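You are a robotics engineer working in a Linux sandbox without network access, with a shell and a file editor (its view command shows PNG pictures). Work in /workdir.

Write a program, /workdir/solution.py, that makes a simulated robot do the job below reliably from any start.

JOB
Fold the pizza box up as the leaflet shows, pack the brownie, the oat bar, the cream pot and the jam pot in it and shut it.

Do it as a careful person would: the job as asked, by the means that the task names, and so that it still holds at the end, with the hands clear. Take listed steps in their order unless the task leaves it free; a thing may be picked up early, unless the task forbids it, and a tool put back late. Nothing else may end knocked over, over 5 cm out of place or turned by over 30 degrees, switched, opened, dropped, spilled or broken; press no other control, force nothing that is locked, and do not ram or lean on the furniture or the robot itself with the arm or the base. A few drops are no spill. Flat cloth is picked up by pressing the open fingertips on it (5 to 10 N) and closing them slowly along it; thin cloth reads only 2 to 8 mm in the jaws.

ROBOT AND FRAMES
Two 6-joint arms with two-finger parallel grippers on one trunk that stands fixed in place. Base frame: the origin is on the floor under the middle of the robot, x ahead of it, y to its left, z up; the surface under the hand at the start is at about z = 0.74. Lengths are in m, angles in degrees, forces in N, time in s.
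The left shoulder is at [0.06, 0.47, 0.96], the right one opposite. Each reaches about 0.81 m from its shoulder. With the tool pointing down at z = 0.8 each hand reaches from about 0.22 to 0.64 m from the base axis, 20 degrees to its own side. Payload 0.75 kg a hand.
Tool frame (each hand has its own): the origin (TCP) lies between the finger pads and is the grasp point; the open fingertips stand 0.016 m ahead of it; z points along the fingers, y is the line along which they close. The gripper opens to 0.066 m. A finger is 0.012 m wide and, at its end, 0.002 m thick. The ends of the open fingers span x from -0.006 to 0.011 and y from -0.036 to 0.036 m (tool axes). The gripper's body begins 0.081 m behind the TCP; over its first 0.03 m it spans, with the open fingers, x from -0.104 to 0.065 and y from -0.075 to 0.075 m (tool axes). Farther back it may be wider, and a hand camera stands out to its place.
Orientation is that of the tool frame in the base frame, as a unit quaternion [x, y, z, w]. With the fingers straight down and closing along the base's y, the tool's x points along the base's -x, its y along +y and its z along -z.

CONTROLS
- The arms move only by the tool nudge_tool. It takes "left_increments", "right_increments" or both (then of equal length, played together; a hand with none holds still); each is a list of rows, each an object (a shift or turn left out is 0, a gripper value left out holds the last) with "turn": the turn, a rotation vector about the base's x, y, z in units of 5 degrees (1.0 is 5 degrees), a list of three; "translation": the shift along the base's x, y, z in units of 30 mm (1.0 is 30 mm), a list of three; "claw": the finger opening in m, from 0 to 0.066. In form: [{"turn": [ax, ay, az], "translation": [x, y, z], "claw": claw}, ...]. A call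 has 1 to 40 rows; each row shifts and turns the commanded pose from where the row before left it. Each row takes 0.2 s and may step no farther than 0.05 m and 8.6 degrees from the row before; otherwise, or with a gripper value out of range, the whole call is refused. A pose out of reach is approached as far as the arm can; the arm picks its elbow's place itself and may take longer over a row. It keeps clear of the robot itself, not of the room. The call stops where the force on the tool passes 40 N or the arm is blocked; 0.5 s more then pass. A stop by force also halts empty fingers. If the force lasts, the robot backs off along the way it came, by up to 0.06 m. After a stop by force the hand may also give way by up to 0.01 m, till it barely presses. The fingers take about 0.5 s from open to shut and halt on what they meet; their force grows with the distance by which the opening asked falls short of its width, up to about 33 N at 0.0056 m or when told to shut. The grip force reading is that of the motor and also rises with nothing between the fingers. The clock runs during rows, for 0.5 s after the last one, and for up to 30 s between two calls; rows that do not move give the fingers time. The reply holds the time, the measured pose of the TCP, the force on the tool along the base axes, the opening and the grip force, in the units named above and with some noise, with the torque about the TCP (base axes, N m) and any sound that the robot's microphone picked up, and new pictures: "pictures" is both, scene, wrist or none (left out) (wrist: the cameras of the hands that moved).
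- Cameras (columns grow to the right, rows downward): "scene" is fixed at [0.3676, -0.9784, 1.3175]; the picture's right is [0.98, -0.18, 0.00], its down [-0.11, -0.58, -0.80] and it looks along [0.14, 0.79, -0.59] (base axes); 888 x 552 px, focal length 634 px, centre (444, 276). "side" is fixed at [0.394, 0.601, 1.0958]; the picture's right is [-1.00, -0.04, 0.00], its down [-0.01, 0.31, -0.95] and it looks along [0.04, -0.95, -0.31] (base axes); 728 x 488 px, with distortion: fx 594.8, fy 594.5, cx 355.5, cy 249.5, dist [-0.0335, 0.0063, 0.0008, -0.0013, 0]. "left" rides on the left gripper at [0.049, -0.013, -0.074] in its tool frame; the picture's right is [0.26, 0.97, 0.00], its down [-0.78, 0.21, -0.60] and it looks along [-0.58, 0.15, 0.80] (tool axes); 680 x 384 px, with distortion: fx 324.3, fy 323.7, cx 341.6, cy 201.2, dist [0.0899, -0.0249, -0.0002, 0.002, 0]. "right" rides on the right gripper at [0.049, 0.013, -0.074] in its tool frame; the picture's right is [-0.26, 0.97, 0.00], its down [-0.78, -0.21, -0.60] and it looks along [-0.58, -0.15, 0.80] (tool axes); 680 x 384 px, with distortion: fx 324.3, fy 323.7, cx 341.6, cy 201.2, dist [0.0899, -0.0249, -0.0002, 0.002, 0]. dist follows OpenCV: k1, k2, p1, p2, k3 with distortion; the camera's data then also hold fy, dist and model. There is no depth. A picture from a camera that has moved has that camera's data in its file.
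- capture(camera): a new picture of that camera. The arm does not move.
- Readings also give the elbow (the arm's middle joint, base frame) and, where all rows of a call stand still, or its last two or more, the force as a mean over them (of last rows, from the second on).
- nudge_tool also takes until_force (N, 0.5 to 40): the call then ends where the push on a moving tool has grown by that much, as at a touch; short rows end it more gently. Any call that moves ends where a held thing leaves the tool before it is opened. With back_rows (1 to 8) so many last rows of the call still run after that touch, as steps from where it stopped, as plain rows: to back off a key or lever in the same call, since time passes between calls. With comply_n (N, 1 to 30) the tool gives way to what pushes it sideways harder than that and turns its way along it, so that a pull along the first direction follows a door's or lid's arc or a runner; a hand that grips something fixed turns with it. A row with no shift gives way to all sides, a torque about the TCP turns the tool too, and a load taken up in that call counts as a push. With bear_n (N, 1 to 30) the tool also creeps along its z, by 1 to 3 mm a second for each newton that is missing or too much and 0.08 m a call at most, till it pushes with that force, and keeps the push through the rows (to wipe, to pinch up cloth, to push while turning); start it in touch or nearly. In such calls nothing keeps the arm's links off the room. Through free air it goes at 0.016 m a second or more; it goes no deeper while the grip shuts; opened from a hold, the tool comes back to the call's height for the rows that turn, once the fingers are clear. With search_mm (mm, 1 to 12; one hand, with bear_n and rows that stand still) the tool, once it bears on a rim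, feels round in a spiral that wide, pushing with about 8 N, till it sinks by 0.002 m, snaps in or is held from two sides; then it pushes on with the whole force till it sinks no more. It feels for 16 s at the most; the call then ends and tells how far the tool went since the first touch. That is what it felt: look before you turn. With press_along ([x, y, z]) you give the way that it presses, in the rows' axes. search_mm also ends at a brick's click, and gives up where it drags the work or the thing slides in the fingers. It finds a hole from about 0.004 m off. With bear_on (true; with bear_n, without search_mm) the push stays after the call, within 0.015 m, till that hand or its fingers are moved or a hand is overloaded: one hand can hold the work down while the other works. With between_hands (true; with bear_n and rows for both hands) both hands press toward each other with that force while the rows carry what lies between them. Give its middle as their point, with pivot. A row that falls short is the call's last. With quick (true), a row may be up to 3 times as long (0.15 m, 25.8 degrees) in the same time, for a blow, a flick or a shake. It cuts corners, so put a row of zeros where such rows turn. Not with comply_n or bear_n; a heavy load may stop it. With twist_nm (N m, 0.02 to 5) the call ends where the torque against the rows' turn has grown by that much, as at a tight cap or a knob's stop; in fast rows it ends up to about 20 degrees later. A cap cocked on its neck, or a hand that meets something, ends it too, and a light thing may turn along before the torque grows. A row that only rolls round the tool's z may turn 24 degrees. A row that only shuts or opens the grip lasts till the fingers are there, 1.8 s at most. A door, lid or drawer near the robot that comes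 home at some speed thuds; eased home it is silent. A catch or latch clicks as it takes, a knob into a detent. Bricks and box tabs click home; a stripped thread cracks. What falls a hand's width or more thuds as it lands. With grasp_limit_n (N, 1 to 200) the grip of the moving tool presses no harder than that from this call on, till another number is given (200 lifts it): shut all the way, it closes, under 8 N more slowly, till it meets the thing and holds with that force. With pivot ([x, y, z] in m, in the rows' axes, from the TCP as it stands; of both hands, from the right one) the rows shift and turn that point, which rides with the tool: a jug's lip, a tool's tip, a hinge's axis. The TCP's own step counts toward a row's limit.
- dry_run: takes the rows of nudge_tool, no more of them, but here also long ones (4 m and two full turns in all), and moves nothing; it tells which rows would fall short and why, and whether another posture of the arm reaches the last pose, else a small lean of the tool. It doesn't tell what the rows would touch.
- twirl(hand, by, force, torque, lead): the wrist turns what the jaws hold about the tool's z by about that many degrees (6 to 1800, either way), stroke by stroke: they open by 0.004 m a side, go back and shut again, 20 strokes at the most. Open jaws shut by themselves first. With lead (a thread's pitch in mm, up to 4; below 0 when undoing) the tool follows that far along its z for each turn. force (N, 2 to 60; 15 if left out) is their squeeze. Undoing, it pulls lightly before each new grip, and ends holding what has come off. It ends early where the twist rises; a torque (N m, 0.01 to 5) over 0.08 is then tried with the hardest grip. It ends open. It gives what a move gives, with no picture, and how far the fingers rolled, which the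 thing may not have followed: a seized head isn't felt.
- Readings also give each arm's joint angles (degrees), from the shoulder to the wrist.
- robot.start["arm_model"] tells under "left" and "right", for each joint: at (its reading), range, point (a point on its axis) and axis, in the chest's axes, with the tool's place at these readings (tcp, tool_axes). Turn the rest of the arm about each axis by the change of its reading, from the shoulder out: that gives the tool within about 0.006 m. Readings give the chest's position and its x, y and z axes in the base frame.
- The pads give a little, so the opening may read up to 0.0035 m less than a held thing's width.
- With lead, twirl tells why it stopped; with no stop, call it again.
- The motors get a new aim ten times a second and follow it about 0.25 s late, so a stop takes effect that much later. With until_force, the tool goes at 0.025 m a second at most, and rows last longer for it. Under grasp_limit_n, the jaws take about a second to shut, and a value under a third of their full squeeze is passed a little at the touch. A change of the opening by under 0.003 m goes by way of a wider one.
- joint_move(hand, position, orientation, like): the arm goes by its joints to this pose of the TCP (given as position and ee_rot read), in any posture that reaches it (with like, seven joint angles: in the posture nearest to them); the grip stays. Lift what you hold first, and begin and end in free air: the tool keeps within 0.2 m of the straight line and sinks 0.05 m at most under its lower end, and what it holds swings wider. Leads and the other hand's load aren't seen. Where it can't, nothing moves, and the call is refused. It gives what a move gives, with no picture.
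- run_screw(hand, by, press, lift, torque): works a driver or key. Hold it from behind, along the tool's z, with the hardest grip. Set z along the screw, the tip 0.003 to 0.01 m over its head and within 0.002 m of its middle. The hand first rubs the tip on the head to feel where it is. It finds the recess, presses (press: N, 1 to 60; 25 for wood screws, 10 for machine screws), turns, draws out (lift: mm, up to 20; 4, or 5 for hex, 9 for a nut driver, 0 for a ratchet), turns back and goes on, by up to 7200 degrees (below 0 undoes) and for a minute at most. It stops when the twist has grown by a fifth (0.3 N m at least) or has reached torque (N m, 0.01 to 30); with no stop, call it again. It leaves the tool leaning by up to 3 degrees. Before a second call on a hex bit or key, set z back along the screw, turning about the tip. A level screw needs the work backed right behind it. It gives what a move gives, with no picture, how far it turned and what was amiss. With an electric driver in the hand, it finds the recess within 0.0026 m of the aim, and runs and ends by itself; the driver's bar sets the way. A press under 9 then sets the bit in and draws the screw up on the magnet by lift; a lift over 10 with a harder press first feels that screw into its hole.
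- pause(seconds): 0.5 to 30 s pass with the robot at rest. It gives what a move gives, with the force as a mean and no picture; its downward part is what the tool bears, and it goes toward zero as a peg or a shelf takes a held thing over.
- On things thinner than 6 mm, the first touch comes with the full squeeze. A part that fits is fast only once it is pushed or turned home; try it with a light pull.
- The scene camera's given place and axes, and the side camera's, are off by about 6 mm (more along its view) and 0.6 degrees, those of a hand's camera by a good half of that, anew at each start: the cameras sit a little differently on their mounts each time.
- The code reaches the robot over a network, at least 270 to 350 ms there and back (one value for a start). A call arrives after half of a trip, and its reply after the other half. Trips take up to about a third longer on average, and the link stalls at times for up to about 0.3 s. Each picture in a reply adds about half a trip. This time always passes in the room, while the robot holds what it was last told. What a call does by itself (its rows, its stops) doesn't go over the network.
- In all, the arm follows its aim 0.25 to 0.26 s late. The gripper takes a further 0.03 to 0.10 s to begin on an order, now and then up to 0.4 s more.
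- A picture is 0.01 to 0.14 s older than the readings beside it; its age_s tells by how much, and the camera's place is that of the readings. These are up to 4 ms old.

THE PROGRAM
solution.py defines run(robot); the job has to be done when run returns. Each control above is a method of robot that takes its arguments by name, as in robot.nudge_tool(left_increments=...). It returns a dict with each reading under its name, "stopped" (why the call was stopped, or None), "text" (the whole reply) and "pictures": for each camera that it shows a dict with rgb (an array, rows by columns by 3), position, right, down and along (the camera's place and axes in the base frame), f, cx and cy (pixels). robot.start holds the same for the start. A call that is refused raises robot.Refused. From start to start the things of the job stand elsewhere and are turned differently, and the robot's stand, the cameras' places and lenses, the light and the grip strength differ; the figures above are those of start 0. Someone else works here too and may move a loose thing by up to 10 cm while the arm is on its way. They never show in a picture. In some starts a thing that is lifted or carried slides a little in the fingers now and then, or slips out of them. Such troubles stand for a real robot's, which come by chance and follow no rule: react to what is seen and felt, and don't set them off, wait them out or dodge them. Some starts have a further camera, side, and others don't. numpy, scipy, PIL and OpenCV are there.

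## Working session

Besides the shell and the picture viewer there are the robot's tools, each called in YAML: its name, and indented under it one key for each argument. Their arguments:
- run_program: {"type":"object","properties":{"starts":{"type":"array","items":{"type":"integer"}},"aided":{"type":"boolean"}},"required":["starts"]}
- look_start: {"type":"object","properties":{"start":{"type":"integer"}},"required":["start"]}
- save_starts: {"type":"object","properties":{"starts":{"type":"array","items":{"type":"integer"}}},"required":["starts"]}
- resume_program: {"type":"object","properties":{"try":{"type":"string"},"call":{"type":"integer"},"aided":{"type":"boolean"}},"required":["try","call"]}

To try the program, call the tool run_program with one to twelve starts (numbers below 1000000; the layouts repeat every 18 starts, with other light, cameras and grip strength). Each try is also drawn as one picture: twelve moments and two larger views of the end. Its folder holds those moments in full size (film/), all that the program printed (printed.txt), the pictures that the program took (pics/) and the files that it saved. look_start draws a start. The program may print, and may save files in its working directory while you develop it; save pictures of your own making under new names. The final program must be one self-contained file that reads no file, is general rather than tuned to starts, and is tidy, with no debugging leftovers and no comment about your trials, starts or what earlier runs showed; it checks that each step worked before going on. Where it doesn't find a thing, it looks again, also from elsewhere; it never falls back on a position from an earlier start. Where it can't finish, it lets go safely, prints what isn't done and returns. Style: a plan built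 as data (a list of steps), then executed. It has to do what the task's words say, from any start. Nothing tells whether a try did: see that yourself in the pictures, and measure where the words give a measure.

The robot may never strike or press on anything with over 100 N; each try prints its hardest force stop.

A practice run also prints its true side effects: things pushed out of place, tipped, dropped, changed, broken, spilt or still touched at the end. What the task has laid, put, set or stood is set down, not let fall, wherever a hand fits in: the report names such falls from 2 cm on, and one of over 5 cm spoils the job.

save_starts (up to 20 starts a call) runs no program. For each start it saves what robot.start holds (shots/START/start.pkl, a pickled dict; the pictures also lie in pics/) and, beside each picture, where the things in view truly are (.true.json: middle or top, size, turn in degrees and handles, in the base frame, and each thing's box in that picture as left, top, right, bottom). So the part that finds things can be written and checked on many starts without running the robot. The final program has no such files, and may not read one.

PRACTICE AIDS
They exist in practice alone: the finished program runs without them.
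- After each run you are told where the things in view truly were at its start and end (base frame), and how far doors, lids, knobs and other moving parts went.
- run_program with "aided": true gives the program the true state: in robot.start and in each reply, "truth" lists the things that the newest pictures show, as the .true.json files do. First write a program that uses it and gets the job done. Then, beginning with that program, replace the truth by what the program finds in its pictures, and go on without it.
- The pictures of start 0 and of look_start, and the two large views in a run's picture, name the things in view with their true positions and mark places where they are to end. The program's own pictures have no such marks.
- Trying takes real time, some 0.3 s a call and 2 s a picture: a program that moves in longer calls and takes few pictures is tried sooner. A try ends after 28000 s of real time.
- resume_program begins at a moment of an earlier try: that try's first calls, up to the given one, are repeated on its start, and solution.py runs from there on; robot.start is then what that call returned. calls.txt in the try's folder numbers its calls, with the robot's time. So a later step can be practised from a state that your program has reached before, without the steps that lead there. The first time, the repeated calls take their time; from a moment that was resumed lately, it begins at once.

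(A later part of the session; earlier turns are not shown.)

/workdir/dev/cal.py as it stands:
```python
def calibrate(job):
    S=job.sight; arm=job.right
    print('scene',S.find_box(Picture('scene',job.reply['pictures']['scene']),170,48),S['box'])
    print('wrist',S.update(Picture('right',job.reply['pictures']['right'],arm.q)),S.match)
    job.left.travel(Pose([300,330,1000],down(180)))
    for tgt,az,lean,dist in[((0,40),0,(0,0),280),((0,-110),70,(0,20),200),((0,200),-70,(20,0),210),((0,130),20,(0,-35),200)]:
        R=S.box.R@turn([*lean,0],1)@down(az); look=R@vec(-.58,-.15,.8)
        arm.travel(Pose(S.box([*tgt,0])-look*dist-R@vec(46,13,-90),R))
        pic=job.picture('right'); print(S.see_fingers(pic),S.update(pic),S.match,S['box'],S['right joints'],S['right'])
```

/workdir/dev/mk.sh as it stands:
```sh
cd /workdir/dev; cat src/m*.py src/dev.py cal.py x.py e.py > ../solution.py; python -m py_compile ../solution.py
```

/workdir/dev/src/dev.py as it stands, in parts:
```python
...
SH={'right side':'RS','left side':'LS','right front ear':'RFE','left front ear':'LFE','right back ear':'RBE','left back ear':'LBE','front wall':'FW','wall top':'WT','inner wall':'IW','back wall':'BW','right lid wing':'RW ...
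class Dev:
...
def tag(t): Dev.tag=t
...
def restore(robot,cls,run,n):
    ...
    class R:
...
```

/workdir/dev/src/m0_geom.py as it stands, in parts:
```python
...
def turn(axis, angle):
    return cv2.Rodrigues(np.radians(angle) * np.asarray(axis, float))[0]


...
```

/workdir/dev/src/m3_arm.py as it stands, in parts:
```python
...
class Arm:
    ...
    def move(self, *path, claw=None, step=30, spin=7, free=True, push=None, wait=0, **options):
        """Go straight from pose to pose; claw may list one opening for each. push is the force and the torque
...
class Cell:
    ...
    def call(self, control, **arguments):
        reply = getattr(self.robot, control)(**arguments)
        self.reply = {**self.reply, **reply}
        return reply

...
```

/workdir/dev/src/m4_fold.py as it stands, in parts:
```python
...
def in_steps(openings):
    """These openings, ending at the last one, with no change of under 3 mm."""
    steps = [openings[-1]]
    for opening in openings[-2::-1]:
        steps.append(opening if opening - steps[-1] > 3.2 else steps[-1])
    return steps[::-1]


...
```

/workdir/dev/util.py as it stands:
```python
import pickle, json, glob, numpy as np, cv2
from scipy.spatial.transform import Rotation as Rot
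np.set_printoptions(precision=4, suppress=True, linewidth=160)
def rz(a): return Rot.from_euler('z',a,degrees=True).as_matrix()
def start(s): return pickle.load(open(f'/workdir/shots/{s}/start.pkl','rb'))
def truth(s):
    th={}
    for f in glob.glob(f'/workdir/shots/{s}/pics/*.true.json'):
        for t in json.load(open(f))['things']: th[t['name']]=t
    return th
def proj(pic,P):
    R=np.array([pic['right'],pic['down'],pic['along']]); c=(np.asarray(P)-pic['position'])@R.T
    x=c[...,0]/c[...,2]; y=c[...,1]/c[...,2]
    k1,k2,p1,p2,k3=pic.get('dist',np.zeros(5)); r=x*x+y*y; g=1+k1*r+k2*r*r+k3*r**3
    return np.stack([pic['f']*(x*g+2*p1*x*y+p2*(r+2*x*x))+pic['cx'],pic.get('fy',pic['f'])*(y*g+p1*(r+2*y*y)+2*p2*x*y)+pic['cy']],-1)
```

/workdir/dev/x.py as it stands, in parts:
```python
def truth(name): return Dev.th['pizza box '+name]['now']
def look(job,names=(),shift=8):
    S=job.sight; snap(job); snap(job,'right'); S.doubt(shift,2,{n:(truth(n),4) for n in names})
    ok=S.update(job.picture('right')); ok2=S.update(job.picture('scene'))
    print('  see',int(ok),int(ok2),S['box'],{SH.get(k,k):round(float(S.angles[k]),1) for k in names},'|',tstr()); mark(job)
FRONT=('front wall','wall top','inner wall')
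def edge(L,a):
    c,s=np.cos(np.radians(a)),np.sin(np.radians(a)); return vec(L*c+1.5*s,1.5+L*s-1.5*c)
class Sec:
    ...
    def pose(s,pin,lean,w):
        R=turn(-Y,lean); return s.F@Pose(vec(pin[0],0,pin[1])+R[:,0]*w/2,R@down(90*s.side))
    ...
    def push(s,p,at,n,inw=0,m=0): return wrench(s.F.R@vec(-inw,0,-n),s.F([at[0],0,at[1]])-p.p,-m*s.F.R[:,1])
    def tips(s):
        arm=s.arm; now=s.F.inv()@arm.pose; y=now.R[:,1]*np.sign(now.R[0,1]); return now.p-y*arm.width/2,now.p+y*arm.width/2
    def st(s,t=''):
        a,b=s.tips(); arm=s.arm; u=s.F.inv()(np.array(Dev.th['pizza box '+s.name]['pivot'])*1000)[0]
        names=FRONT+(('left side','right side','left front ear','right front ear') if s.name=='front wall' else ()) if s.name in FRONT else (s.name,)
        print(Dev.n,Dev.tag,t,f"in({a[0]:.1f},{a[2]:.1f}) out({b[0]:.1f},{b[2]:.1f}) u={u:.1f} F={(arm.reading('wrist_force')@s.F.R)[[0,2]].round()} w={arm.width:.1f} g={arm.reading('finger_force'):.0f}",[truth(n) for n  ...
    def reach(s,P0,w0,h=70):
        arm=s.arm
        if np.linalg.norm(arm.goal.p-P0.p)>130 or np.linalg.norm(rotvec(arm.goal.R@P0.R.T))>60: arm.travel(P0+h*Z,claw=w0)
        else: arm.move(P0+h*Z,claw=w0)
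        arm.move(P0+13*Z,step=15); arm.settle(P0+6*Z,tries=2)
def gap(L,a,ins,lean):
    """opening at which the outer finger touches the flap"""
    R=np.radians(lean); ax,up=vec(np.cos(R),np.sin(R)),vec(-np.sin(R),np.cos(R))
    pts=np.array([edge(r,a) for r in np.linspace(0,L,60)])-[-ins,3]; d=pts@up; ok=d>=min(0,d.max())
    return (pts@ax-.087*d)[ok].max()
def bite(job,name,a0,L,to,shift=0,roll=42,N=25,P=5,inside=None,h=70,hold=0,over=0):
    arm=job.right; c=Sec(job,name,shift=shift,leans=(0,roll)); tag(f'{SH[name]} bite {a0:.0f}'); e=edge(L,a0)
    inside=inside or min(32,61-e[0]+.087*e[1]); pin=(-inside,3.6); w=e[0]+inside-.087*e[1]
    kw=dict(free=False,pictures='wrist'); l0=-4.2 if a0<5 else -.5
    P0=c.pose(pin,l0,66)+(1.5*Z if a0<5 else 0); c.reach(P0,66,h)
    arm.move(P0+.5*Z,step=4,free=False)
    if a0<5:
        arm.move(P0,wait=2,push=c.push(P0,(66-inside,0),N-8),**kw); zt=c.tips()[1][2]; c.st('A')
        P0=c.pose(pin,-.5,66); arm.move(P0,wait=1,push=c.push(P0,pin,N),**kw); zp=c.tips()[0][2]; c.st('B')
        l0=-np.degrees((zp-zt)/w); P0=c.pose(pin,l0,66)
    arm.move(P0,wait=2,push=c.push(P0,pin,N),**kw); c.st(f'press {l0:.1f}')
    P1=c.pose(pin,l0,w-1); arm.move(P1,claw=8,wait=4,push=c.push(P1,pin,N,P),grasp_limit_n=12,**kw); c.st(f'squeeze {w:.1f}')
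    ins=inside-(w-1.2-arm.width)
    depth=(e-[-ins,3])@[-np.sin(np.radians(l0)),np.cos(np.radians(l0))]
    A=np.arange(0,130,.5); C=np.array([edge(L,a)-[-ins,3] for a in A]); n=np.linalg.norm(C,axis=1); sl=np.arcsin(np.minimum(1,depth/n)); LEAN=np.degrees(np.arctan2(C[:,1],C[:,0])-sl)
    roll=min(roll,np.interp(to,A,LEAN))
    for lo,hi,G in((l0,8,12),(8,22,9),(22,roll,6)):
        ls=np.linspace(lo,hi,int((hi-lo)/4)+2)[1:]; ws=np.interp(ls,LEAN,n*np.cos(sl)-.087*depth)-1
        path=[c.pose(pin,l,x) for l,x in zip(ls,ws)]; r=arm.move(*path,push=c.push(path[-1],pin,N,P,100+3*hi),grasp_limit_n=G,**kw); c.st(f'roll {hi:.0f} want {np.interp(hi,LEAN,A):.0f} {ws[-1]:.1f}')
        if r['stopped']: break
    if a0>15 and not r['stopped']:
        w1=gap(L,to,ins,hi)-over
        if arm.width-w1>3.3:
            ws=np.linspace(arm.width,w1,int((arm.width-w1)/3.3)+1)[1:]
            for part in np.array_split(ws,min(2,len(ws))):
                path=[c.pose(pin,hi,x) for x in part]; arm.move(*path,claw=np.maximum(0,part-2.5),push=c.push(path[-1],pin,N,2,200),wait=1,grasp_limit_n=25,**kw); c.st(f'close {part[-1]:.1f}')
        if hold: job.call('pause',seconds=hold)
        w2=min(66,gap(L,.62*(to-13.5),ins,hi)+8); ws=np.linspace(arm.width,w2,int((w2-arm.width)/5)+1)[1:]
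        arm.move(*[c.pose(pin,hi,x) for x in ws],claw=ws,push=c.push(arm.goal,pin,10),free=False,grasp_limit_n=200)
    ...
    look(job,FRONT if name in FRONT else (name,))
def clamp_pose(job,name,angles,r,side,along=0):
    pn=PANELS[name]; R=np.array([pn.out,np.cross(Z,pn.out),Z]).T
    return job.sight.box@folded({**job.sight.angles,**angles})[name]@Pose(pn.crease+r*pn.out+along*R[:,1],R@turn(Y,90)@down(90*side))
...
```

resume_program:
  try: "017_start0"
  call: 9
  aided: true

```text
start 0: the program ran to its end; ended at 83 s after 36 calls; force stops 0; side effects: none; picture: runs/039_start0/film.png
truly, at the start (base frame, m): pizza box middle [0.462, -0.25, 0.741], turned 169.0 degrees; brownie middle [0.557, 0.09, 0.757], turned -98.0 degrees; pizza box inside top [0.462, -0.252, 0.743], turned 169.0 degrees; oat bar middle [0.535, 0.0, 0.755], turned -15.0 degrees; cream pot middle [0.449, 0.113, 0.755], turned -102.0 degrees; jam pot middle [0.431, 0.025, 0.755], turned -102.0 degrees; pizza box right side middle [0.356, -0.23, 0.741], turned to 0.0 degrees (shut 90.0, open 0.0); pizza box right front ear middle [0.378, -0.116, 0.741], turned to -0.0 degrees (shut 90.0, open 0.0); pizza box front wall middle [0.484, -0.139, 0.741], turned to -0.0 degrees (shut 90.0, open 0.0); pizza box wall top middle [0.488, -0.114, 0.741], turned to 0.0 degrees (shut 90.0, open 0.0); pizza box right back ear middle [0.335, -0.34, 0.741], turned to 0.0 degrees (shut 90.0, open 0.0); pizza box back wall middle [0.441, -0.361, 0.741], turned to -0.0 degrees (shut 90.0, open 0.0); pizza box inner wall middle [0.493, -0.09, 0.741], turned to 0.0 degrees (shut 90.0, open 0.0); snack tray middle [0.494, 0.057, 0.742], turned -102.0 degrees; pizza box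 left side middle [0.569, -0.27, 0.741], turned to 0.0 degrees (shut 90.0, open 0.0); pizza box left front ear middle [0.59, -0.157, 0.741], turned to -0.0 degrees (shut 90.0, open 0.0)
truly, at the end (base frame, m): pizza box middle [0.458, -0.252, 0.741], turned 169.0 degrees; brownie middle [0.557, 0.09, 0.757], turned -98.0 degrees; pizza box inside top [0.458, -0.254, 0.743], turned 169.0 degrees; oat bar middle [0.535, 0.0, 0.755], turned -15.0 degrees; cream pot middle [0.449, 0.113, 0.755], turned -102.0 degrees; jam pot middle [0.431, 0.025, 0.755], turned -102.0 degrees; pizza box left side middle [0.564, -0.272, 0.745], turned to 8.7 degrees (shut 90.0, open 0.0); pizza box left front ear middle [0.586, -0.159, 0.745], turned to 0.2 degrees (shut 90.0, open 0.0); pizza box left back ear middle [0.543, -0.383, 0.745], turned to 0.3 degrees (shut 90.0, open 0.0); pizza box front wall middle [0.48, -0.141, 0.742], turned to 0.3 degrees (shut 90.0, open 0.0); pizza box back wall middle [0.437, -0.363, 0.742], turned to 0.0 degrees (shut 90.0, open 0.0); pizza box wall top middle [0.484, -0.116, 0.742], turned to -0.0 degrees (shut 90.0, open 0.0); pizza box inner wall middle [0.489, -0.092, 0.742], turned to -0.0 degrees (shut 90.0, open 0.0); pizza box right side middle [0.352, -0.232, 0.744], turned to 7.9 degrees (shut 90.0, open 0.0); pizza box left lid wing middle [0.513, -0.491, 0.742], turned to 0.1 degrees (shut 90.0, open 0.0); pizza box right front ear middle [0.374, -0.119, 0.744], turned to -0.0 degrees (shut 90.0, open 0.0)
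truly, parts that move: pizza box right side turns from 90 (shut) to 0 (open) degrees: 0 at the start, 0 to 15 on the way, 7.9 at the end; pizza box right front ear turns from 90 (shut) to 0 (open) degrees: -0 at the start, -0 to -0 on the way, -0 at the end; pizza box front wall turns from 90 (shut) to 0 (open) degrees: -0 at the start, -0 to 0.3 on the way, 0.3 at the end; pizza box wall top turns from 90 (shut) to 0 (open) degrees: 0 at the start, 0 to 0 on the way, -0 at the end; pizza box right back ear turns from 90 (shut) to 0 (open) degrees: 0 at the start, 0 to 0.1 on the way, 0.1 at the end; pizza box back wall turns from 90 (shut) to 0 (open) degrees: -0 at the start, -0 to 0.1 on the way, 0 at the end; pizza box inner wall turns from 90 (shut) to 0 (open) degrees: 0 at the start, 0 to 0 on the way, -0 at the end; pizza box left side turns from 90 (shut) to 0 (open) degrees: 0 at the start, 0 to 15 on the way, 8.7 at the end
15 RS bite 0 A in(-16.6,5.5) out(49.1,0.6) u=0.5 F=[-2. 24.] w=65.9 g=0 [0.0]
16 RS bite 0 B in(-16.2,3.2) out(49.7,2.9) u=0.5 F=[ 1. 21.] w=65.9 g=0 [0.1]
17 RS bite 0 press -2.4 in(-16.3,3.0) out(49.5,0.5) u=0.5 F=[-8. 15.] w=65.9 g=0 [0.1]
18 RS bite 0 squeeze 61.0 in(-14.7,2.8) out(44.5,0.8) u=1.5 F=[ 7. 25.] w=59.2 g=9 [0.7]
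19 RS bite 0 roll 8 want 14 59.0 in(-14.8,3.3) out(43.0,11.9) u=1.5 F=[11. 27.] w=58.5 g=10 [15.0]
20 RS bite 0 roll 22 want 34 57.0 in(-13.0,4.2) out(22.3,18.5) u=3.3 F=[ 1. 19.] w=38.1 g=0 [7.9]
21 RS bite 0 roll 42 want 60 52.4 in(-2.3,5.3) out(2.7,9.8) u=13.9 F=[3. 9.] w=6.7 g=0 [7.9]
  see 1 1 [ 459.9 -248.8  740.6  169.9] {'RS': 8.2} | RS=8 box=[ 460. -250.] 170.0 tilt=0
MARK 27  t=53
33 LS bite 0 A in(-17.9,4.7) out(47.9,0.4) u=0.1 F=[ 7. 20.] w=65.9 g=0 [0.0]
34 LS bite 0 B in(-18.3,3.3) out(46.8,3.2) u=0.1 F=[13. 17.] w=65.1 g=0 [0.1]
35 LS bite 0 press -2.7 in(-18.3,3.2) out(47.2,0.9) u=0.1 F=[-3. 21.] w=65.5 g=0 [0.1]
36 LS bite 0 squeeze 61.0 in(-20.8,3.3) out(40.3,0.7) u=-1.8 F=[13. 18.] w=61.1 g=10 [0.1]
37 LS bite 0 roll 8 want 15 60.7 in(-21.8,3.4) out(37.5,11.7) u=-2.8 F=[15. 18.] w=59.9 g=10 [15.0]
38 LS bite 0 roll 22 want 35 58.6 in(-20.7,3.6) out(12.2,16.1) u=-2.6 F=[-1. 21.] w=35.2 g=0 [8.7]
39 LS bite 0 roll 42 want 63 53.2 in(-15.6,5.1) out(-10.7,9.1) u=2.6 F=[ 4. 10.] w=6.3 g=0 [8.7]
  see 1 1 [ 458.1 -252.1  740.6  169.6] {'LS': 8.8} | LS=9 RS=8 box=[ 458. -252.] 169.0 tilt=0
MARK 45  t=81
```

```bash
cd /workdir/dev; python3 - <<'E'
s=open('x.py').read()
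s=s.replace("for lo,hi,G in((l0,8,12),(8,22,9),(22,roll,6)):","for lo,hi,G in((l0,12,14),(12,26,12),(26,roll,9)) if a0<5 else ((l0,12,13),(12,26,10),(26,roll,7)):")
s=s.replace("N=25,P=5,inside","N=26,P=7,inside").replace("grasp_limit_n=12,**kw); c.st(f'squeeze","grasp_limit_n=14,**kw); c.st(f'squeeze").replace("if a0>15 and not","if a0>12 and not")
s+='''
def fold(job,n,L,to,want,tries=3,**kw):
    for _ in range(tries):
        a=truth(n)
        if a>=want: break
        bite(job,n,max(a,0),L,to if a>12 else 70,hold=8,**kw)
'''
open('x.py','w').write(s)
E
cat > e.py <<'E'
def main(robot):
    job=restore(robot,Cell,'039',45); Dev.loud=False
    for n in('left side','right side'):
        fold(job,n,43.3,156,85,tries=2,over=1)
E
sh mk.sh
```

```text
(no output)
```

resume_program:
  try: "039_start0"
  call: 45
  aided: true

```text
start 0: the program ran to its end; ended at 200 s after 68 calls; force stops 2, the hardest at 43 N; side effects: none; picture: runs/040_start0/film.png
truly, at the start (base frame, m): pizza box middle [0.462, -0.25, 0.741], turned 169.0 degrees; brownie middle [0.557, 0.09, 0.757], turned -98.0 degrees; pizza box inside top [0.462, -0.252, 0.743], turned 169.0 degrees; oat bar middle [0.535, 0.0, 0.755], turned -15.0 degrees; cream pot middle [0.449, 0.113, 0.755], turned -102.0 degrees; jam pot middle [0.431, 0.025, 0.755], turned -102.0 degrees; pizza box right side middle [0.356, -0.23, 0.741], turned to 0.0 degrees (shut 90.0, open 0.0); pizza box right front ear middle [0.378, -0.116, 0.741], turned to -0.0 degrees (shut 90.0, open 0.0); pizza box front wall middle [0.484, -0.139, 0.741], turned to -0.0 degrees (shut 90.0, open 0.0); pizza box wall top middle [0.488, -0.114, 0.741], turned to 0.0 degrees (shut 90.0, open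 0.0); pizza box right back ear middle [0.335, -0.34, 0.741], turned to 0.0 degrees (shut 90.0, open 0.0); pizza box back wall middle [0.441, -0.361, 0.741], turned to -0.0 degrees (shut 90.0, open 0.0); pizza box inner wall middle [0.493, -0.09, 0.741], turned to 0.0 degrees (shut 90.0, open 0.0); snack tray middle [0.494, 0.057, 0.742], turned -102.0 degrees; pizza box left side middle [0.569, -0.27, 0.741], turned to 0.0 degrees (shut 90.0, open 0.0); pizza box left front ear middle [0.59, -0.157, 0.741], turned to -0.0 degrees (shut 90.0, open 0.0)
truly, at the end (base frame, m): pizza box middle [0.453, -0.255, 0.741], turned 170.0 degrees; brownie middle [0.557, 0.09, 0.757], turned -98.0 degrees; pizza box inside top [0.453, -0.256, 0.743], turned 170.0 degrees; oat bar middle [0.535, 0.0, 0.755], turned -15.0 degrees; cream pot middle [0.449, 0.113, 0.755], turned -102.0 degrees; jam pot middle [0.431, 0.025, 0.755], turned -102.0 degrees; pizza box right side middle [0.362, -0.238, 0.762], turned to 73.5 degrees (shut 90.0, open 0.0); pizza box right front ear middle [0.382, -0.125, 0.762], turned to 0.1 degrees (shut 90.0, open 0.0); pizza box right back ear middle [0.342, -0.349, 0.762], turned to 0.0 degrees (shut 90.0, open 0.0); pizza box front wall middle [0.473, -0.143, 0.742], turned to 0.9 degrees (shut 90.0, open 0.0); pizza box back wall middle [0.433, -0.366, 0.742], turned to 0.1 degrees (shut 90.0, open 0.0); pizza box wall top middle [0.478, -0.119, 0.742], turned to -0.1 degrees (shut 90.0, open 0.0); pizza box left side middle [0.542, -0.271, 0.763], turned to 79.5 degrees (shut 90.0, open 0.0); pizza box inner wall middle [0.482, -0.094, 0.743], turned to -0.0 degrees (shut 90.0, open 0.0); pizza box left front ear middle [0.563, -0.157, 0.763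], turned to -1.0 degrees (shut 90.0, open 0.0); pizza box left back ear middle [0.522, -0.381, 0.762], turned to -1.1 degrees (shut 90.0, open 0.0)
truly, parts that move: pizza box right side turns from 90 (shut) to 0 (open) degrees: 0 at the start, 0 to 124.6 on the way, 73.5 at the end; pizza box right front ear turns from 90 (shut) to 0 (open) degrees: -0 at the start, -0 to 0.1 on the way, 0.1 at the end; pizza box front wall turns from 90 (shut) to 0 (open) degrees: -0 at the start, -0 to 1 on the way, 0.9 at the end; pizza box wall top turns from 90 (shut) to 0 (open) degrees: 0 at the start, -0.1 to 0 on the way, -0.1 at the end; pizza box right back ear turns from 90 (shut) to 0 (open) degrees: 0 at the start, 0 to 0.1 on the way, 0 at the end; pizza box back wall turns from 90 (shut) to 0 (open) degrees: -0 at the start, -0 to 0.2 on the way, 0.1 at the end; pizza box inner wall turns from 90 (shut) to 0 (open) degrees: 0 at the start, 0 to 0 on the way, -0 at the end; pizza box left side turns from 90 (shut) to 0 (open) degrees: 0 at the start, 0 to 137.3 on the way, 79.5 at the end
=5 [63.2]
68 LS bite 32 roll 12 want 47 40.9 in(-26.1,3.4) out(-0.6,8.4) u=-0.3 F=[11. 22.] w=25.9 g=10 [102.4]
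69 LS bite 32 roll 26 want 64 38.7 in(-26.5,4.0) out(-10.4,11.6) u=-2.3 F=[ 9. 18.] w=17.8 g=8 [134.7]
70 LS bite 32 roll 42 want 83 35.8 in(-27.7,5.3) out(-16.3,15.3) u=-5.1 F=[ 8. 20.] w=15.2 g=5 [136.4]
71 LS bite 32 r p=[-65.5   3.3  13.1] d=[-2.1  3.3  7.2] dr=[0.6 0.7 0.8] F=[-1.  0.  4.] T=[-0.  1.  0.] w=5.6 g=3.2 stopped in row 3 (right hand): the held thing left the tool; the commanded pose is now the  LBE=-2 LFE=-2 LS=135 RS=8 box=[ 437. -255.] 170.0 tilt=0
71 LS bite 32 close 6.8 in(-23.0,11.2) out(-18.9,15.0) u=-8.2 F=[1. 4.] w=5.6 g=3 [134.8]
72 LS bite 32 close 2.6 in(-21.0,12.8) out(-19.3,14.3) u=-9.2 F=[ 1. 34.] w=2.2 g=34 [135.1]
75 LS bite 32 open in(-25.5,5.3) out(5.8,33.0) u=-8.4 F=[-2.  0.] w=41.8 g=0 [84.8]
  see 1 1 [ 432.9 -253.2  740.5  171.1] {'LS': 79.6} | LBE=-1 LFE=-1 LS=80 RS=8 box=[ 433. -253.] 171.0 tilt=0
MARK 80  t=140
86 RS bite 8 press -0.5 in(-17.0,3.3) out(48.9,2.6) u=-0.5 F=[-5. 24.] w=65.9 g=0 [7.9]
87 RS bite 8 squeeze 61.0 in(-16.2,3.1) out(43.0,2.8) u=0.5 F=[11. 23.] w=59.2 g=12 [8.7]
88 RS bite 8 roll 12 want 26 58.3 in(-16.5,3.5) out(39.8,15.9) u=0.5 F=[13. 25.] w=57.7 g=13 [26.7]
89 RS bite 8 roll 26 want 45 55.5 in(-17.3,3.9) out(31.8,28.2) u=-0.5 F=[16. 28.] w=54.8 g=9 [46.5]
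90 RS bite 8 roll 42 want 66 51.0 in(-18.4,4.6) out(18.9,37.9) u=-0.5 F=[14. 29.] w=50.0 g=6 [68.0]
91 RS bite 8 r p=[90.   1.2 26.6] d=[-2.6  1.2 -4. ] dr=[-0.2 -0.2 -0.6] F=[4. 4. 2.] T=[ 0. -1.  0.] w=58.5 g=0.1 stopped in row 2 (right hand): the force on the tool passed its limit at 43 N (the reading  
  see 1 1 [ 435.8 -253.   740.5  170.8] {'RS': 31.3} | FW=1 LBE=-1 LFE=-1 LS=80 RS=32 box=[ 436. -253.] 170.0 tilt=0
MARK 96  t=165
101 RS bite 32 press -0.5 in(-25.5,2.9) out(40.4,2.5) u=-0.5 F=[-4. 30.] w=65.9 g=0 [31.7]
102 RS bite 32 squeeze 61.0 in(-24.6,3.1) out(23.1,2.5) u=0.5 F=[ 3. 20.] w=47.7 g=6 [55.0]
103 RS bite 32 roll 12 want 49 45.5 in(-21.9,3.6) out(3.4,8.7) u=0.5 F=[ 1. 18.] w=25.9 g=6 [94.2]
104 RS bite 32 roll 26 want 68 41.9 in(-15.5,4.4) out(-1.8,11.1) u=0.5 F=[ 6. 18.] w=15.2 g=6 [115.4]
105 RS bite 32 roll 42 want 89 36.9 in(-11.8,5.1) out(-6.7,9.8) u=-4.8 F=[13. 18.] w=7.0 g=0 [124.6]
108 RS bite 32 open in(-24.1,5.1) out(9.9,36.0) u=-17.3 F=[-7. -3.] w=45.9 g=0 [73.5]
  see 1 1 [ 452.3 -254.5  740.5  170.1] {'RS': 73.0} | FW=1 LBE=-1 LFE=-1 LS=80 RS=74 box=[ 453. -255.] 170.0 tilt=0
MARK 113  t=197
```

```bash
cd /workdir/dev; python3 - <<'E'
s=open('x.py').read()
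i=s.index('def bite('); j=s.index('def clamp_pose')
new='''def bite(job,name,a0,L,to,shift=0,inside=None,h=70,hold=0,verbose=True):
    arm=job.right; c=Sec(job,name,shift=shift,leans=(0,42)); tag(f'{SH[name]} bite {a0:.0f}'); e=edge(L,a0)
    inside=inside or min(L+3,61-e[0]+.087*e[1]); pin=(-inside,3.6); w=gap(L,a0,inside,0); N,P=(25,7) if a0<25 else (20,4)
    to=min(to,a0+64 if a0<12 else 130 if inside<L-5 else 175); lmax=42 if inside<L-5 else 30
    kw=dict(free=False,pictures='wrist'); l0=-4.2 if a0<4 else -.5
    P0=c.pose(pin,l0,66)+(1.5*Z if a0<4 else 0); c.reach(P0,66,h)
    arm.move(P0+.5*Z,step=4,free=False)
    if a0<4:
        arm.move(P0,wait=2,push=c.push(P0,(66-inside,0),N-8),free=False); zt=c.tips()[1][2]
        P0=c.pose(pin,-.5,66); arm.move(P0,wait=1,push=c.push(P0,pin,N),free=False); zp=c.tips()[0][2]
        l0=-np.degrees((zp-zt)/w); P0=c.pose(pin,l0,66)
    arm.move(P0,wait=2,push=c.push(P0,pin,N),free=False)
    if a0<25:
        P1=c.pose(pin,l0,w-1); arm.move(P1,claw=w-8,wait=4,push=c.push(P1,pin,N,P),grasp_limit_n=14,**kw); c.st(f'squeeze {w:.1f} {l0:.1f}')
        if a0<12: inside-=w-1.2-arm.width
    A=np.linspace(a0,to,int((to-a0)/5)+2)[1:]; LS=np.minimum(lmax,l0+.74*(A-a0)); WS=np.array([gap(L,a,inside,l)-1 for a,l in zip(A,LS)])
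    CL=np.array(in_steps([arm.claw]+list(np.minimum(arm.claw,WS-np.interp(A,[85,110],[6,1.5]))))[1:]) if a0>=12 else np.full(len(A),min(WS[-1]-5,arm.claw-3.3))
    for lo,hi,G in((-9,12,14),(12,26,12),(26,lmax-.01,9),(lmax-.01,99,10)):
        k=np.flatnonzero((LS>lo)&(LS<=hi))
        if not len(k): continue
        path=[c.pose(pin,LS[i],WS[i]) for i in k]; r=arm.move(*path,claw=CL[k],push=c.push(path[-1],pin,N,P,100+3*LS[k[-1]]),grasp_limit_n=G,wait=2*(k[-1]==len(A)-1),**kw); c.st(f'lean {LS[k[-1]]:.0f} want {A[k[-1]]:.0f} {WS[k[-1]]:.1f}')
        if r['stopped']: break
    l=LS[k[-1]]
    if to>90 and not r['stopped']: job.call('pause',seconds=hold)
    w1=arm.width; w2=min(66,max(w1+12,gap(L,.62*(to-13.5),inside,l)+8)); ws=np.linspace(w1,w2,int((w2-w1)/5)+1)[1:]
    arm.move(arm.goal,claw=ws[0],push=c.push(arm.goal,pin,8),free=False,wait=2,grasp_limit_n=200)
    arm.move(*[c.pose(pin,l,x) for x in ws],c.pose(pin,l,w2)+3*Z,claw=[*ws,w2],free=False)
    arm.move(arm.goal+45*turn(-c.F.R[:,1],l/2)@Z,P0+(h+10)*Z,claw=[arm.claw,66])
    look(job,FRONT if name in FRONT else (name,))
'''
s=s[:i]+new+s[j:]
s=s.replace("to if a>12 else 70,hold=8","to,hold=8")
open('x.py','w').write(s)
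E
cat > e.py <<'E'
def main(robot):
    job=restore(robot,Cell,'040',113); Dev.loud=False
    for n in('right side','left side'):
        fold(job,n,43.3,156,85,tries=1)
    fold(job,'left lid wing',35.8,160,85)
E
sh mk.sh
```

```text
(no output)
```

resume_program:
  try: "040_start0"
  call: 113
  aided: true

```text
start 0: the program crashed; ended at 292 s after 46 calls; force stops 2, the hardest at 43 N; side effects: snack box lid is still touched; picture: runs/041_start0/film.png
truly, at the start (base frame, m): pizza box middle [0.462, -0.25, 0.741], turned 169.0 degrees; brownie middle [0.557, 0.09, 0.757], turned -98.0 degrees; pizza box inside top [0.462, -0.252, 0.743], turned 169.0 degrees; oat bar middle [0.535, 0.0, 0.755], turned -15.0 degrees; cream pot middle [0.449, 0.113, 0.755], turned -102.0 degrees; jam pot middle [0.431, 0.025, 0.755], turned -102.0 degrees; pizza box right side middle [0.356, -0.23, 0.741], turned to 0.0 degrees (shut 90.0, open 0.0); pizza box right front ear middle [0.378, -0.116, 0.741], turned to -0.0 degrees (shut 90.0, open 0.0); pizza box front wall middle [0.484, -0.139, 0.741], turned to -0.0 degrees (shut 90.0, open 0.0); pizza box wall top middle [0.488, -0.114, 0.741], turned to 0.0 degrees (shut 90.0, open 0.0); pizza box right back ear middle [0.335, -0.34, 0.741], turned to 0.0 degrees (shut 90.0, open 0.0); pizza box back wall middle [0.441, -0.361, 0.741], turned to -0.0 degrees (shut 90.0, open 0.0); pizza box inner wall middle [0.493, -0.09, 0.741], turned to 0.0 degrees (shut 90.0, open 0.0); snack tray middle [0.494, 0.057, 0.742], turned -102.0 degrees; pizza box left side middle [0.569, -0.27, 0.741], turned to 0.0 degrees (shut 90.0, open 0.0); pizza box left front ear middle [0.59, -0.157, 0.741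], turned to -0.0 degrees (shut 90.0, open 0.0)
truly, at the end (base frame, m): pizza box middle [0.429, -0.254, 0.742], turned 171.0 degrees; brownie middle [0.557, 0.09, 0.757], turned -98.0 degrees; pizza box inside top [0.429, -0.256, 0.743], turned 171.0 degrees; oat bar middle [0.535, 0.0, 0.755], turned -15.0 degrees; cream pot middle [0.449, 0.113, 0.755], turned -102.0 degrees; jam pot middle [0.431, 0.025, 0.755], turned -102.0 degrees; pizza box left lid wing middle [0.491, -0.491, 0.741], turned to 0.2 degrees (shut 90.0, open 0.0); pizza box lid middle [0.394, -0.473, 0.741], turned to 0.1 degrees (shut 90.0, open 0.0); pizza box lid flap middle [0.378, -0.575, 0.741], turned to 0.2 degrees (shut 90.0, open 0.0); pizza box left back ear middle [0.502, -0.379, 0.763], turned to -10.7 degrees (shut 90.0, open 0.0); pizza box back wall middle [0.411, -0.366, 0.742], turned to -0.1 degrees (shut 90.0, open 0.0); pizza box right lid wing middle [0.296, -0.46, 0.741], turned to 0.0 degrees (shut 90.0, open 0.0); pizza box right back ear middle [0.318, -0.349, 0.763], turned to -19.4 degrees (shut 90.0, open 0.0); pizza box left side middle [0.516, -0.268, 0.763], turned to 87.1 degrees (shut 90.0, open 0.0); pizza box right side middle [0.343, -0.24, 0.763], turned to 88.4 degrees (shut 90.0, open 0.0); blue tea towel middle [0.45, 0.394, 0.767], its own corners [[0.509, 0.474, 0.75], [0.459, 0.427, 0.745], [0.368, 0.312, 0.746], [0.485, 0.405, 0.773]], 19% lying open
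truly, parts that move: pizza box right side turns from 90 (shut) to 0 (open) degrees: 0 at the start, 0 to 150.5 on the way, 88.4 at the end; pizza box right front ear turns from 90 (shut) to 0 (open) degrees: -0 at the start, -44 to 0.1 on the way, -19.3 at the end; pizza box front wall turns from 90 (shut) to 0 (open) degrees: -0 at the start, -0 to 1 on the way, 0.4 at the end; pizza box wall top turns from 90 (shut) to 0 (open) degrees: 0 at the start, -0.1 to 0 on the way, -0.1 at the end; pizza box right back ear turns from 90 (shut) to 0 (open) degrees: 0 at the start, -43.9 to 0.1 on the way, -19.4 at the end; pizza box back wall turns from 90 (shut) to 0 (open) degrees: -0 at the start, -0.1 to 0.2 on the way, -0.1 at the end; pizza box inner wall turns from 90 (shut) to 0 (open) degrees: 0 at the start, 0 to 0 on the way, -0 at the end; pizza box left side turns from 90 (shut) to 0 (open) degrees: 0 at the start, 0 to 146.6 on the way, 87.1 at the end
an 25 want 107 45.4 in(-42.3,4.1) out(-3.7,21.8) u=1.2 F=[11. 24.] w=42.5 g=0 [110.7]
122 RS bite 74 lean 28 want 112 43.3 in(-42.5,4.2) out(-8.7,22.7) u=1.2 F=[10. 24.] w=38.5 g=0 [119.2]
123 RS bite 74 lean 30 want 156 22.3 in(-43.2,4.1) out(-20.0,18.0) u=0.2 F=[12. 26.] w=27.0 g=9 [143.9]
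  see 1 1 [ 452.8 -255.2  740.5  170.3] {'RS': 88.0} | LBE=-1 LFE=-1 LS=80 RBE=-19 RFE=-19 RS=89 box=[ 454. -255.] 170.0 tilt=0
MARK 131  t=231
137 LS bite 80 lean 10 want 94 47.6 in(-49.0,3.5) out(-5.7,11.0) u=-1.8 F=[ 8. 17.] w=44.0 g=7 [114.1]
138 LS bite 80 lean 24 want 113 42.5 in(-49.2,4.0) out(-13.4,19.8) u=-2.8 F=[ 8. 15.] w=39.2 g=0 [124.4]
139 LS bite 80 lean 28 want 118 40.7 in(-49.1,4.1) out(-14.2,22.1) u=-2.8 F=[ 9. 13.] w=39.2 g=0 [124.0]
140 LS bite 80 lean 30 want 156 22.3 in(-50.0,5.1) out(-28.2,17.8) u=-8.7 F=[ 9. 12.] w=25.2 g=6 [143.7]
  see 1 1 [ 434.3 -255.9  740.5  171.5] {'LS': 86.7} | LBE=-11 LFE=-10 LS=87 RBE=-19 RFE=-19 RS=88 box=[ 435. -255.] 171.0 tilt=0
MARK 148  t=265
157 LW bite 0 squeeze 61.3 -2.5 in(-27.7,3.0) out(29.9,0.2) u=-3.2 F=[10. 17.] w=57.7 g=16 [0.4]
158 LW bite 0 lean 8 want 15 57.3 in(-31.3,2.7) out(12.4,7.9) u=-7.1 F=[ 2. 22.] w=44.0 g=0 [0.2]
159 LW bite 0 lean 23 want 35 55.2 in(-31.6,2.5) out(8.5,17.9) u=-7.1 F=[ 4. 20.] w=42.9 g=0 [0.2]
Traceback (most recent call last):
  File "solution.py", line 725, in run
    try: main(robot)
         ~~~~^^^^^^^
  File "solution.py", line 853, in main
    fold(job,'left lid wing',35.8,160,85)
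    ~~~~^^^^^^^^^^^^^^^^^^^^^^^^^^^^^^^^^
  File "solution.py", line 848, in fold
    bite(job,n,max(a,0),L,to,hold=8,**kw)
    ~~~~^^^^^^^^^^^^^^^^^^^^^^^^^^^^^^^^^
  File "solution.py", line 797, in bite
    path=[c.pose(pin,LS[i],WS[i]) for i in k]; r=arm.move(*path,claw=CL[k],push=c.push(path[-1],pin,N,P,100+3*LS[k[-1]]),grasp_limit_n=G,wait=2*(k[-1]==len(A)-1),**kw); c.st(f'lean {LS[k[-1]]:.0f} want {A[k[-1]]:.0f} {WS[k[-1]]:.1f}')
                                                 ~~~~~~~~^^^^^^^^^^^^^^^^^^^^^^^^^^^^^^^^^^^^^^^^^^^^^^^^^^^^^^^^^^^^^^^^^^^^^^^^^^^^^^^^^^^^^^^^^^^^^^^^^^^^^^^^^^^^^^
  File "solution.py", line 585, in move
    raise Trouble(f'the {self.name} hand cannot reach {pose.p.round()}')
<run_path>.Trouble: the right hand cannot reach [ 478. -497.  758.]
```

```bash
cd /workdir/dev; python3 v.py 41 2 680 157:r:200,40,600,280 158:r:200,40,600,280 123:r 145:s:200,150,620,552; python3 - <<'E'
import pickle,glob
log=pickle.load(open(glob.glob('/workdir/runs/041*/log.pkl')[0],'rb'))
for e in log:
    if e[3] in range(153,160):
        print(e[3],e[1]['right_joint angles'],e[1]['right_wrist_force'],e[1]['right_torque'],e[1]['right_gripper_width'])
m=log[-1][1]['arm_model']['right']; print(m)
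E
```

```text
153 [-3.9, 37.2, 0.0, 95.9, -1.0, 51.5, 94.4] [-6.5, 0.9, 3.8] [0.01, 0.2, 0.0] 0.0659
154 [-3.8, 37.4, 0.0, 95.8, -1.5, 51.4, 95.0] [-2.3, -0.4, 18.0] [-0.07, -0.67, 0.09] 0.0655
155 [-3.6, 35.3, 0.0, 99.9, -1.8, 45.7, 95.4] [11.3, -1.0, 15.8] [0.19, 0.64, 0.0] 0.0651
156 [-3.7, 36.3, 0.0, 98.2, -1.5, 48.1, 95.1] [-2.1, -1.1, 22.1] [0.14, 0.39, 0.04] 0.0651
157 [-3.7, 35.8, 0.0, 99.3, -1.4, 48.2, 95.1] [10.0, -3.2, 16.9] [0.25, 0.13, -0.1] 0.0577
158 [-3.0, 29.7, 0.0, 111.1, -3.4, 33.1, 97.4] [1.7, -1.0, 22.4] [0.2, 0.64, -0.06] 0.044
159 [-2.2, 24.9, 0.0, 123.8, -14.3, 11.2, 108.5] [4.3, 0.7, 20.5] [0.12, 0.46, -0.13] 0.0429
{'at': [37.76, 12.63, 0.0, 83.38, -0.03, 84.7, 37.62], 'range': [[-175.0, 175.0], [-104.0, 70.0], [0.0, 0.0], [2.0, 178.0], [-175.0, 175.0], [-105.0, 126.0], [-175.0, 175.0]], 'point': [[0.06, -0.47, -0.048], [0.06, -0.47, 0.0], [0.06, -0.47, 0.0], [0.1578, -0.3942, 0.2797], [0.315, -0.2724, 0.2588], [0.3937, -0.2115, 0.2483], [0.3927, -0.2124, 0.1436]], 'axis': [[0.0, 0.0, 1.0], [-0.6124, 0.7906, 0.0], [0.0, 0.0, 0.0], [-0.6124, 0.7906, 0.0], [0.7862, 0.609, -0.1047], [-0.6124, 0.7905, -0.0006], [-0.0095, -0.0081, -0.9999]], 'slides': [False, False, False, False, False, False, False], 'tcp': [0.3919, -0.2132, 0.0486], 'tool_axes': [[-1.0, -0.0017, 0.0087], [-0.0018, 1.0, -0.0081], [-0.0087, -0.0081, -0.9999]]}
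```

View /workdir/dev/a.png

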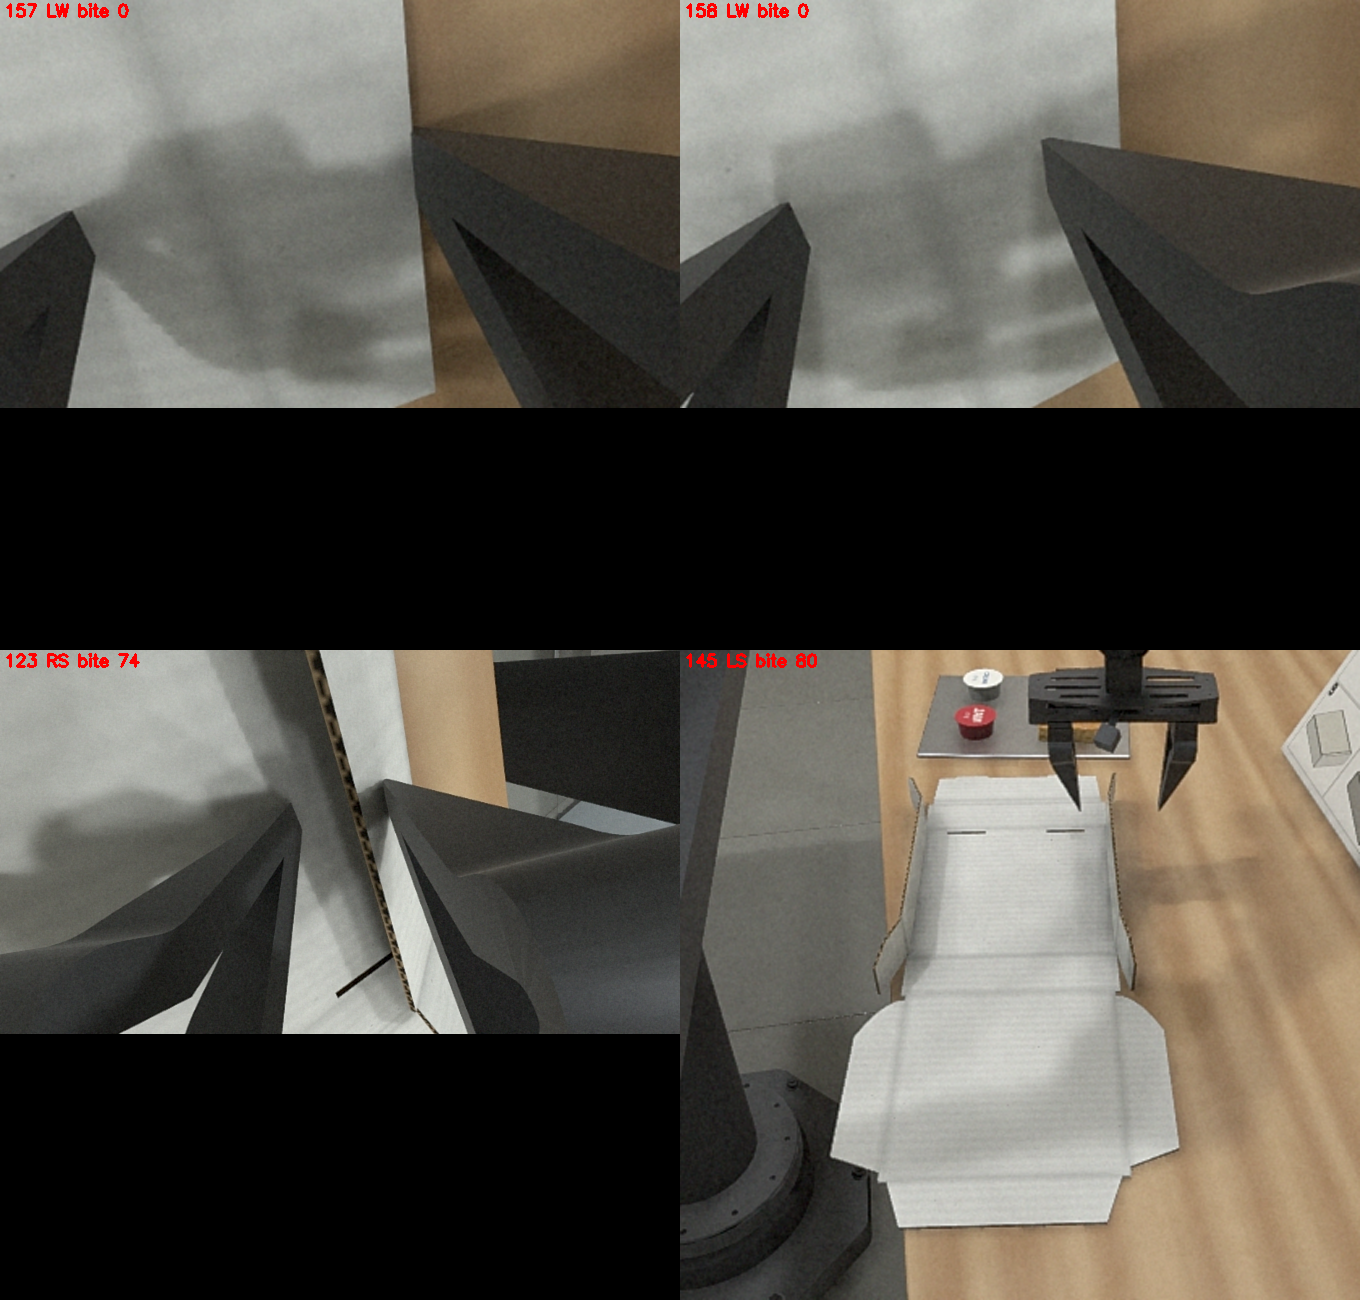

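```bash
cd /workdir/dev; cat > e.py <<'E'
def trial(job,name,L,G,inside=24,N=25,P=7,dl=1.0,extra=0,n=9):
    arm=job.right; c=Sec(job,name,leans=(0,10)); tag(f'G{G}'); pin=(-inside,3.6); w=L+inside
    kw=dict(free=False,pictures='wrist'); l0=-4.2
    P0=c.pose(pin,l0,66)+1.5*Z; c.reach(P0,66,30); arm.move(P0+.5*Z,step=4,free=False)
    arm.move(P0,wait=2,push=c.push(P0,(66-inside,0),N-8),free=False); zt=c.tips()[1][2]
    P0=c.pose(pin,-.5,66); arm.move(P0,wait=1,push=c.push(P0,pin,N),free=False); zp=c.tips()[0][2]
    l0=-np.degrees((zp-zt)/w)-extra; P0=c.pose(pin,l0,66); arm.move(P0,wait=2,push=c.push(P0,pin,N),free=False)
    P1=c.pose(pin,l0,w-1); arm.move(P1,claw=w-10,wait=5,push=c.push(P1,pin,N,P),grasp_limit_n=G,**kw); c.st(f'squeeze zt={zt:.1f} zp={zp:.1f} {l0:.1f}')
    for k in range(1,n+1):
        P1=c.pose(pin,l0+k*dl,w-1); arm.move(P1,push=c.push(P1,pin,N,P,100),**kw); c.st(f'{l0+k*dl:.1f}')
        if arm.width<w-8: break
    arm.move(arm.goal,claw=66,push=c.push(arm.goal,pin,8),free=False,wait=2,grasp_limit_n=200); arm.move(P0+80*Z); look(job,(name,))
def main(robot):
    job=restore(robot,Cell,'041',148); Dev.loud=False
    for G in(7,11,20):
        trial(job,'left lid wing',35.8,G,dl=1.3)
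        if truth('left lid wing')>3: break
E
sh mk.sh
```

```text
(no output)
```

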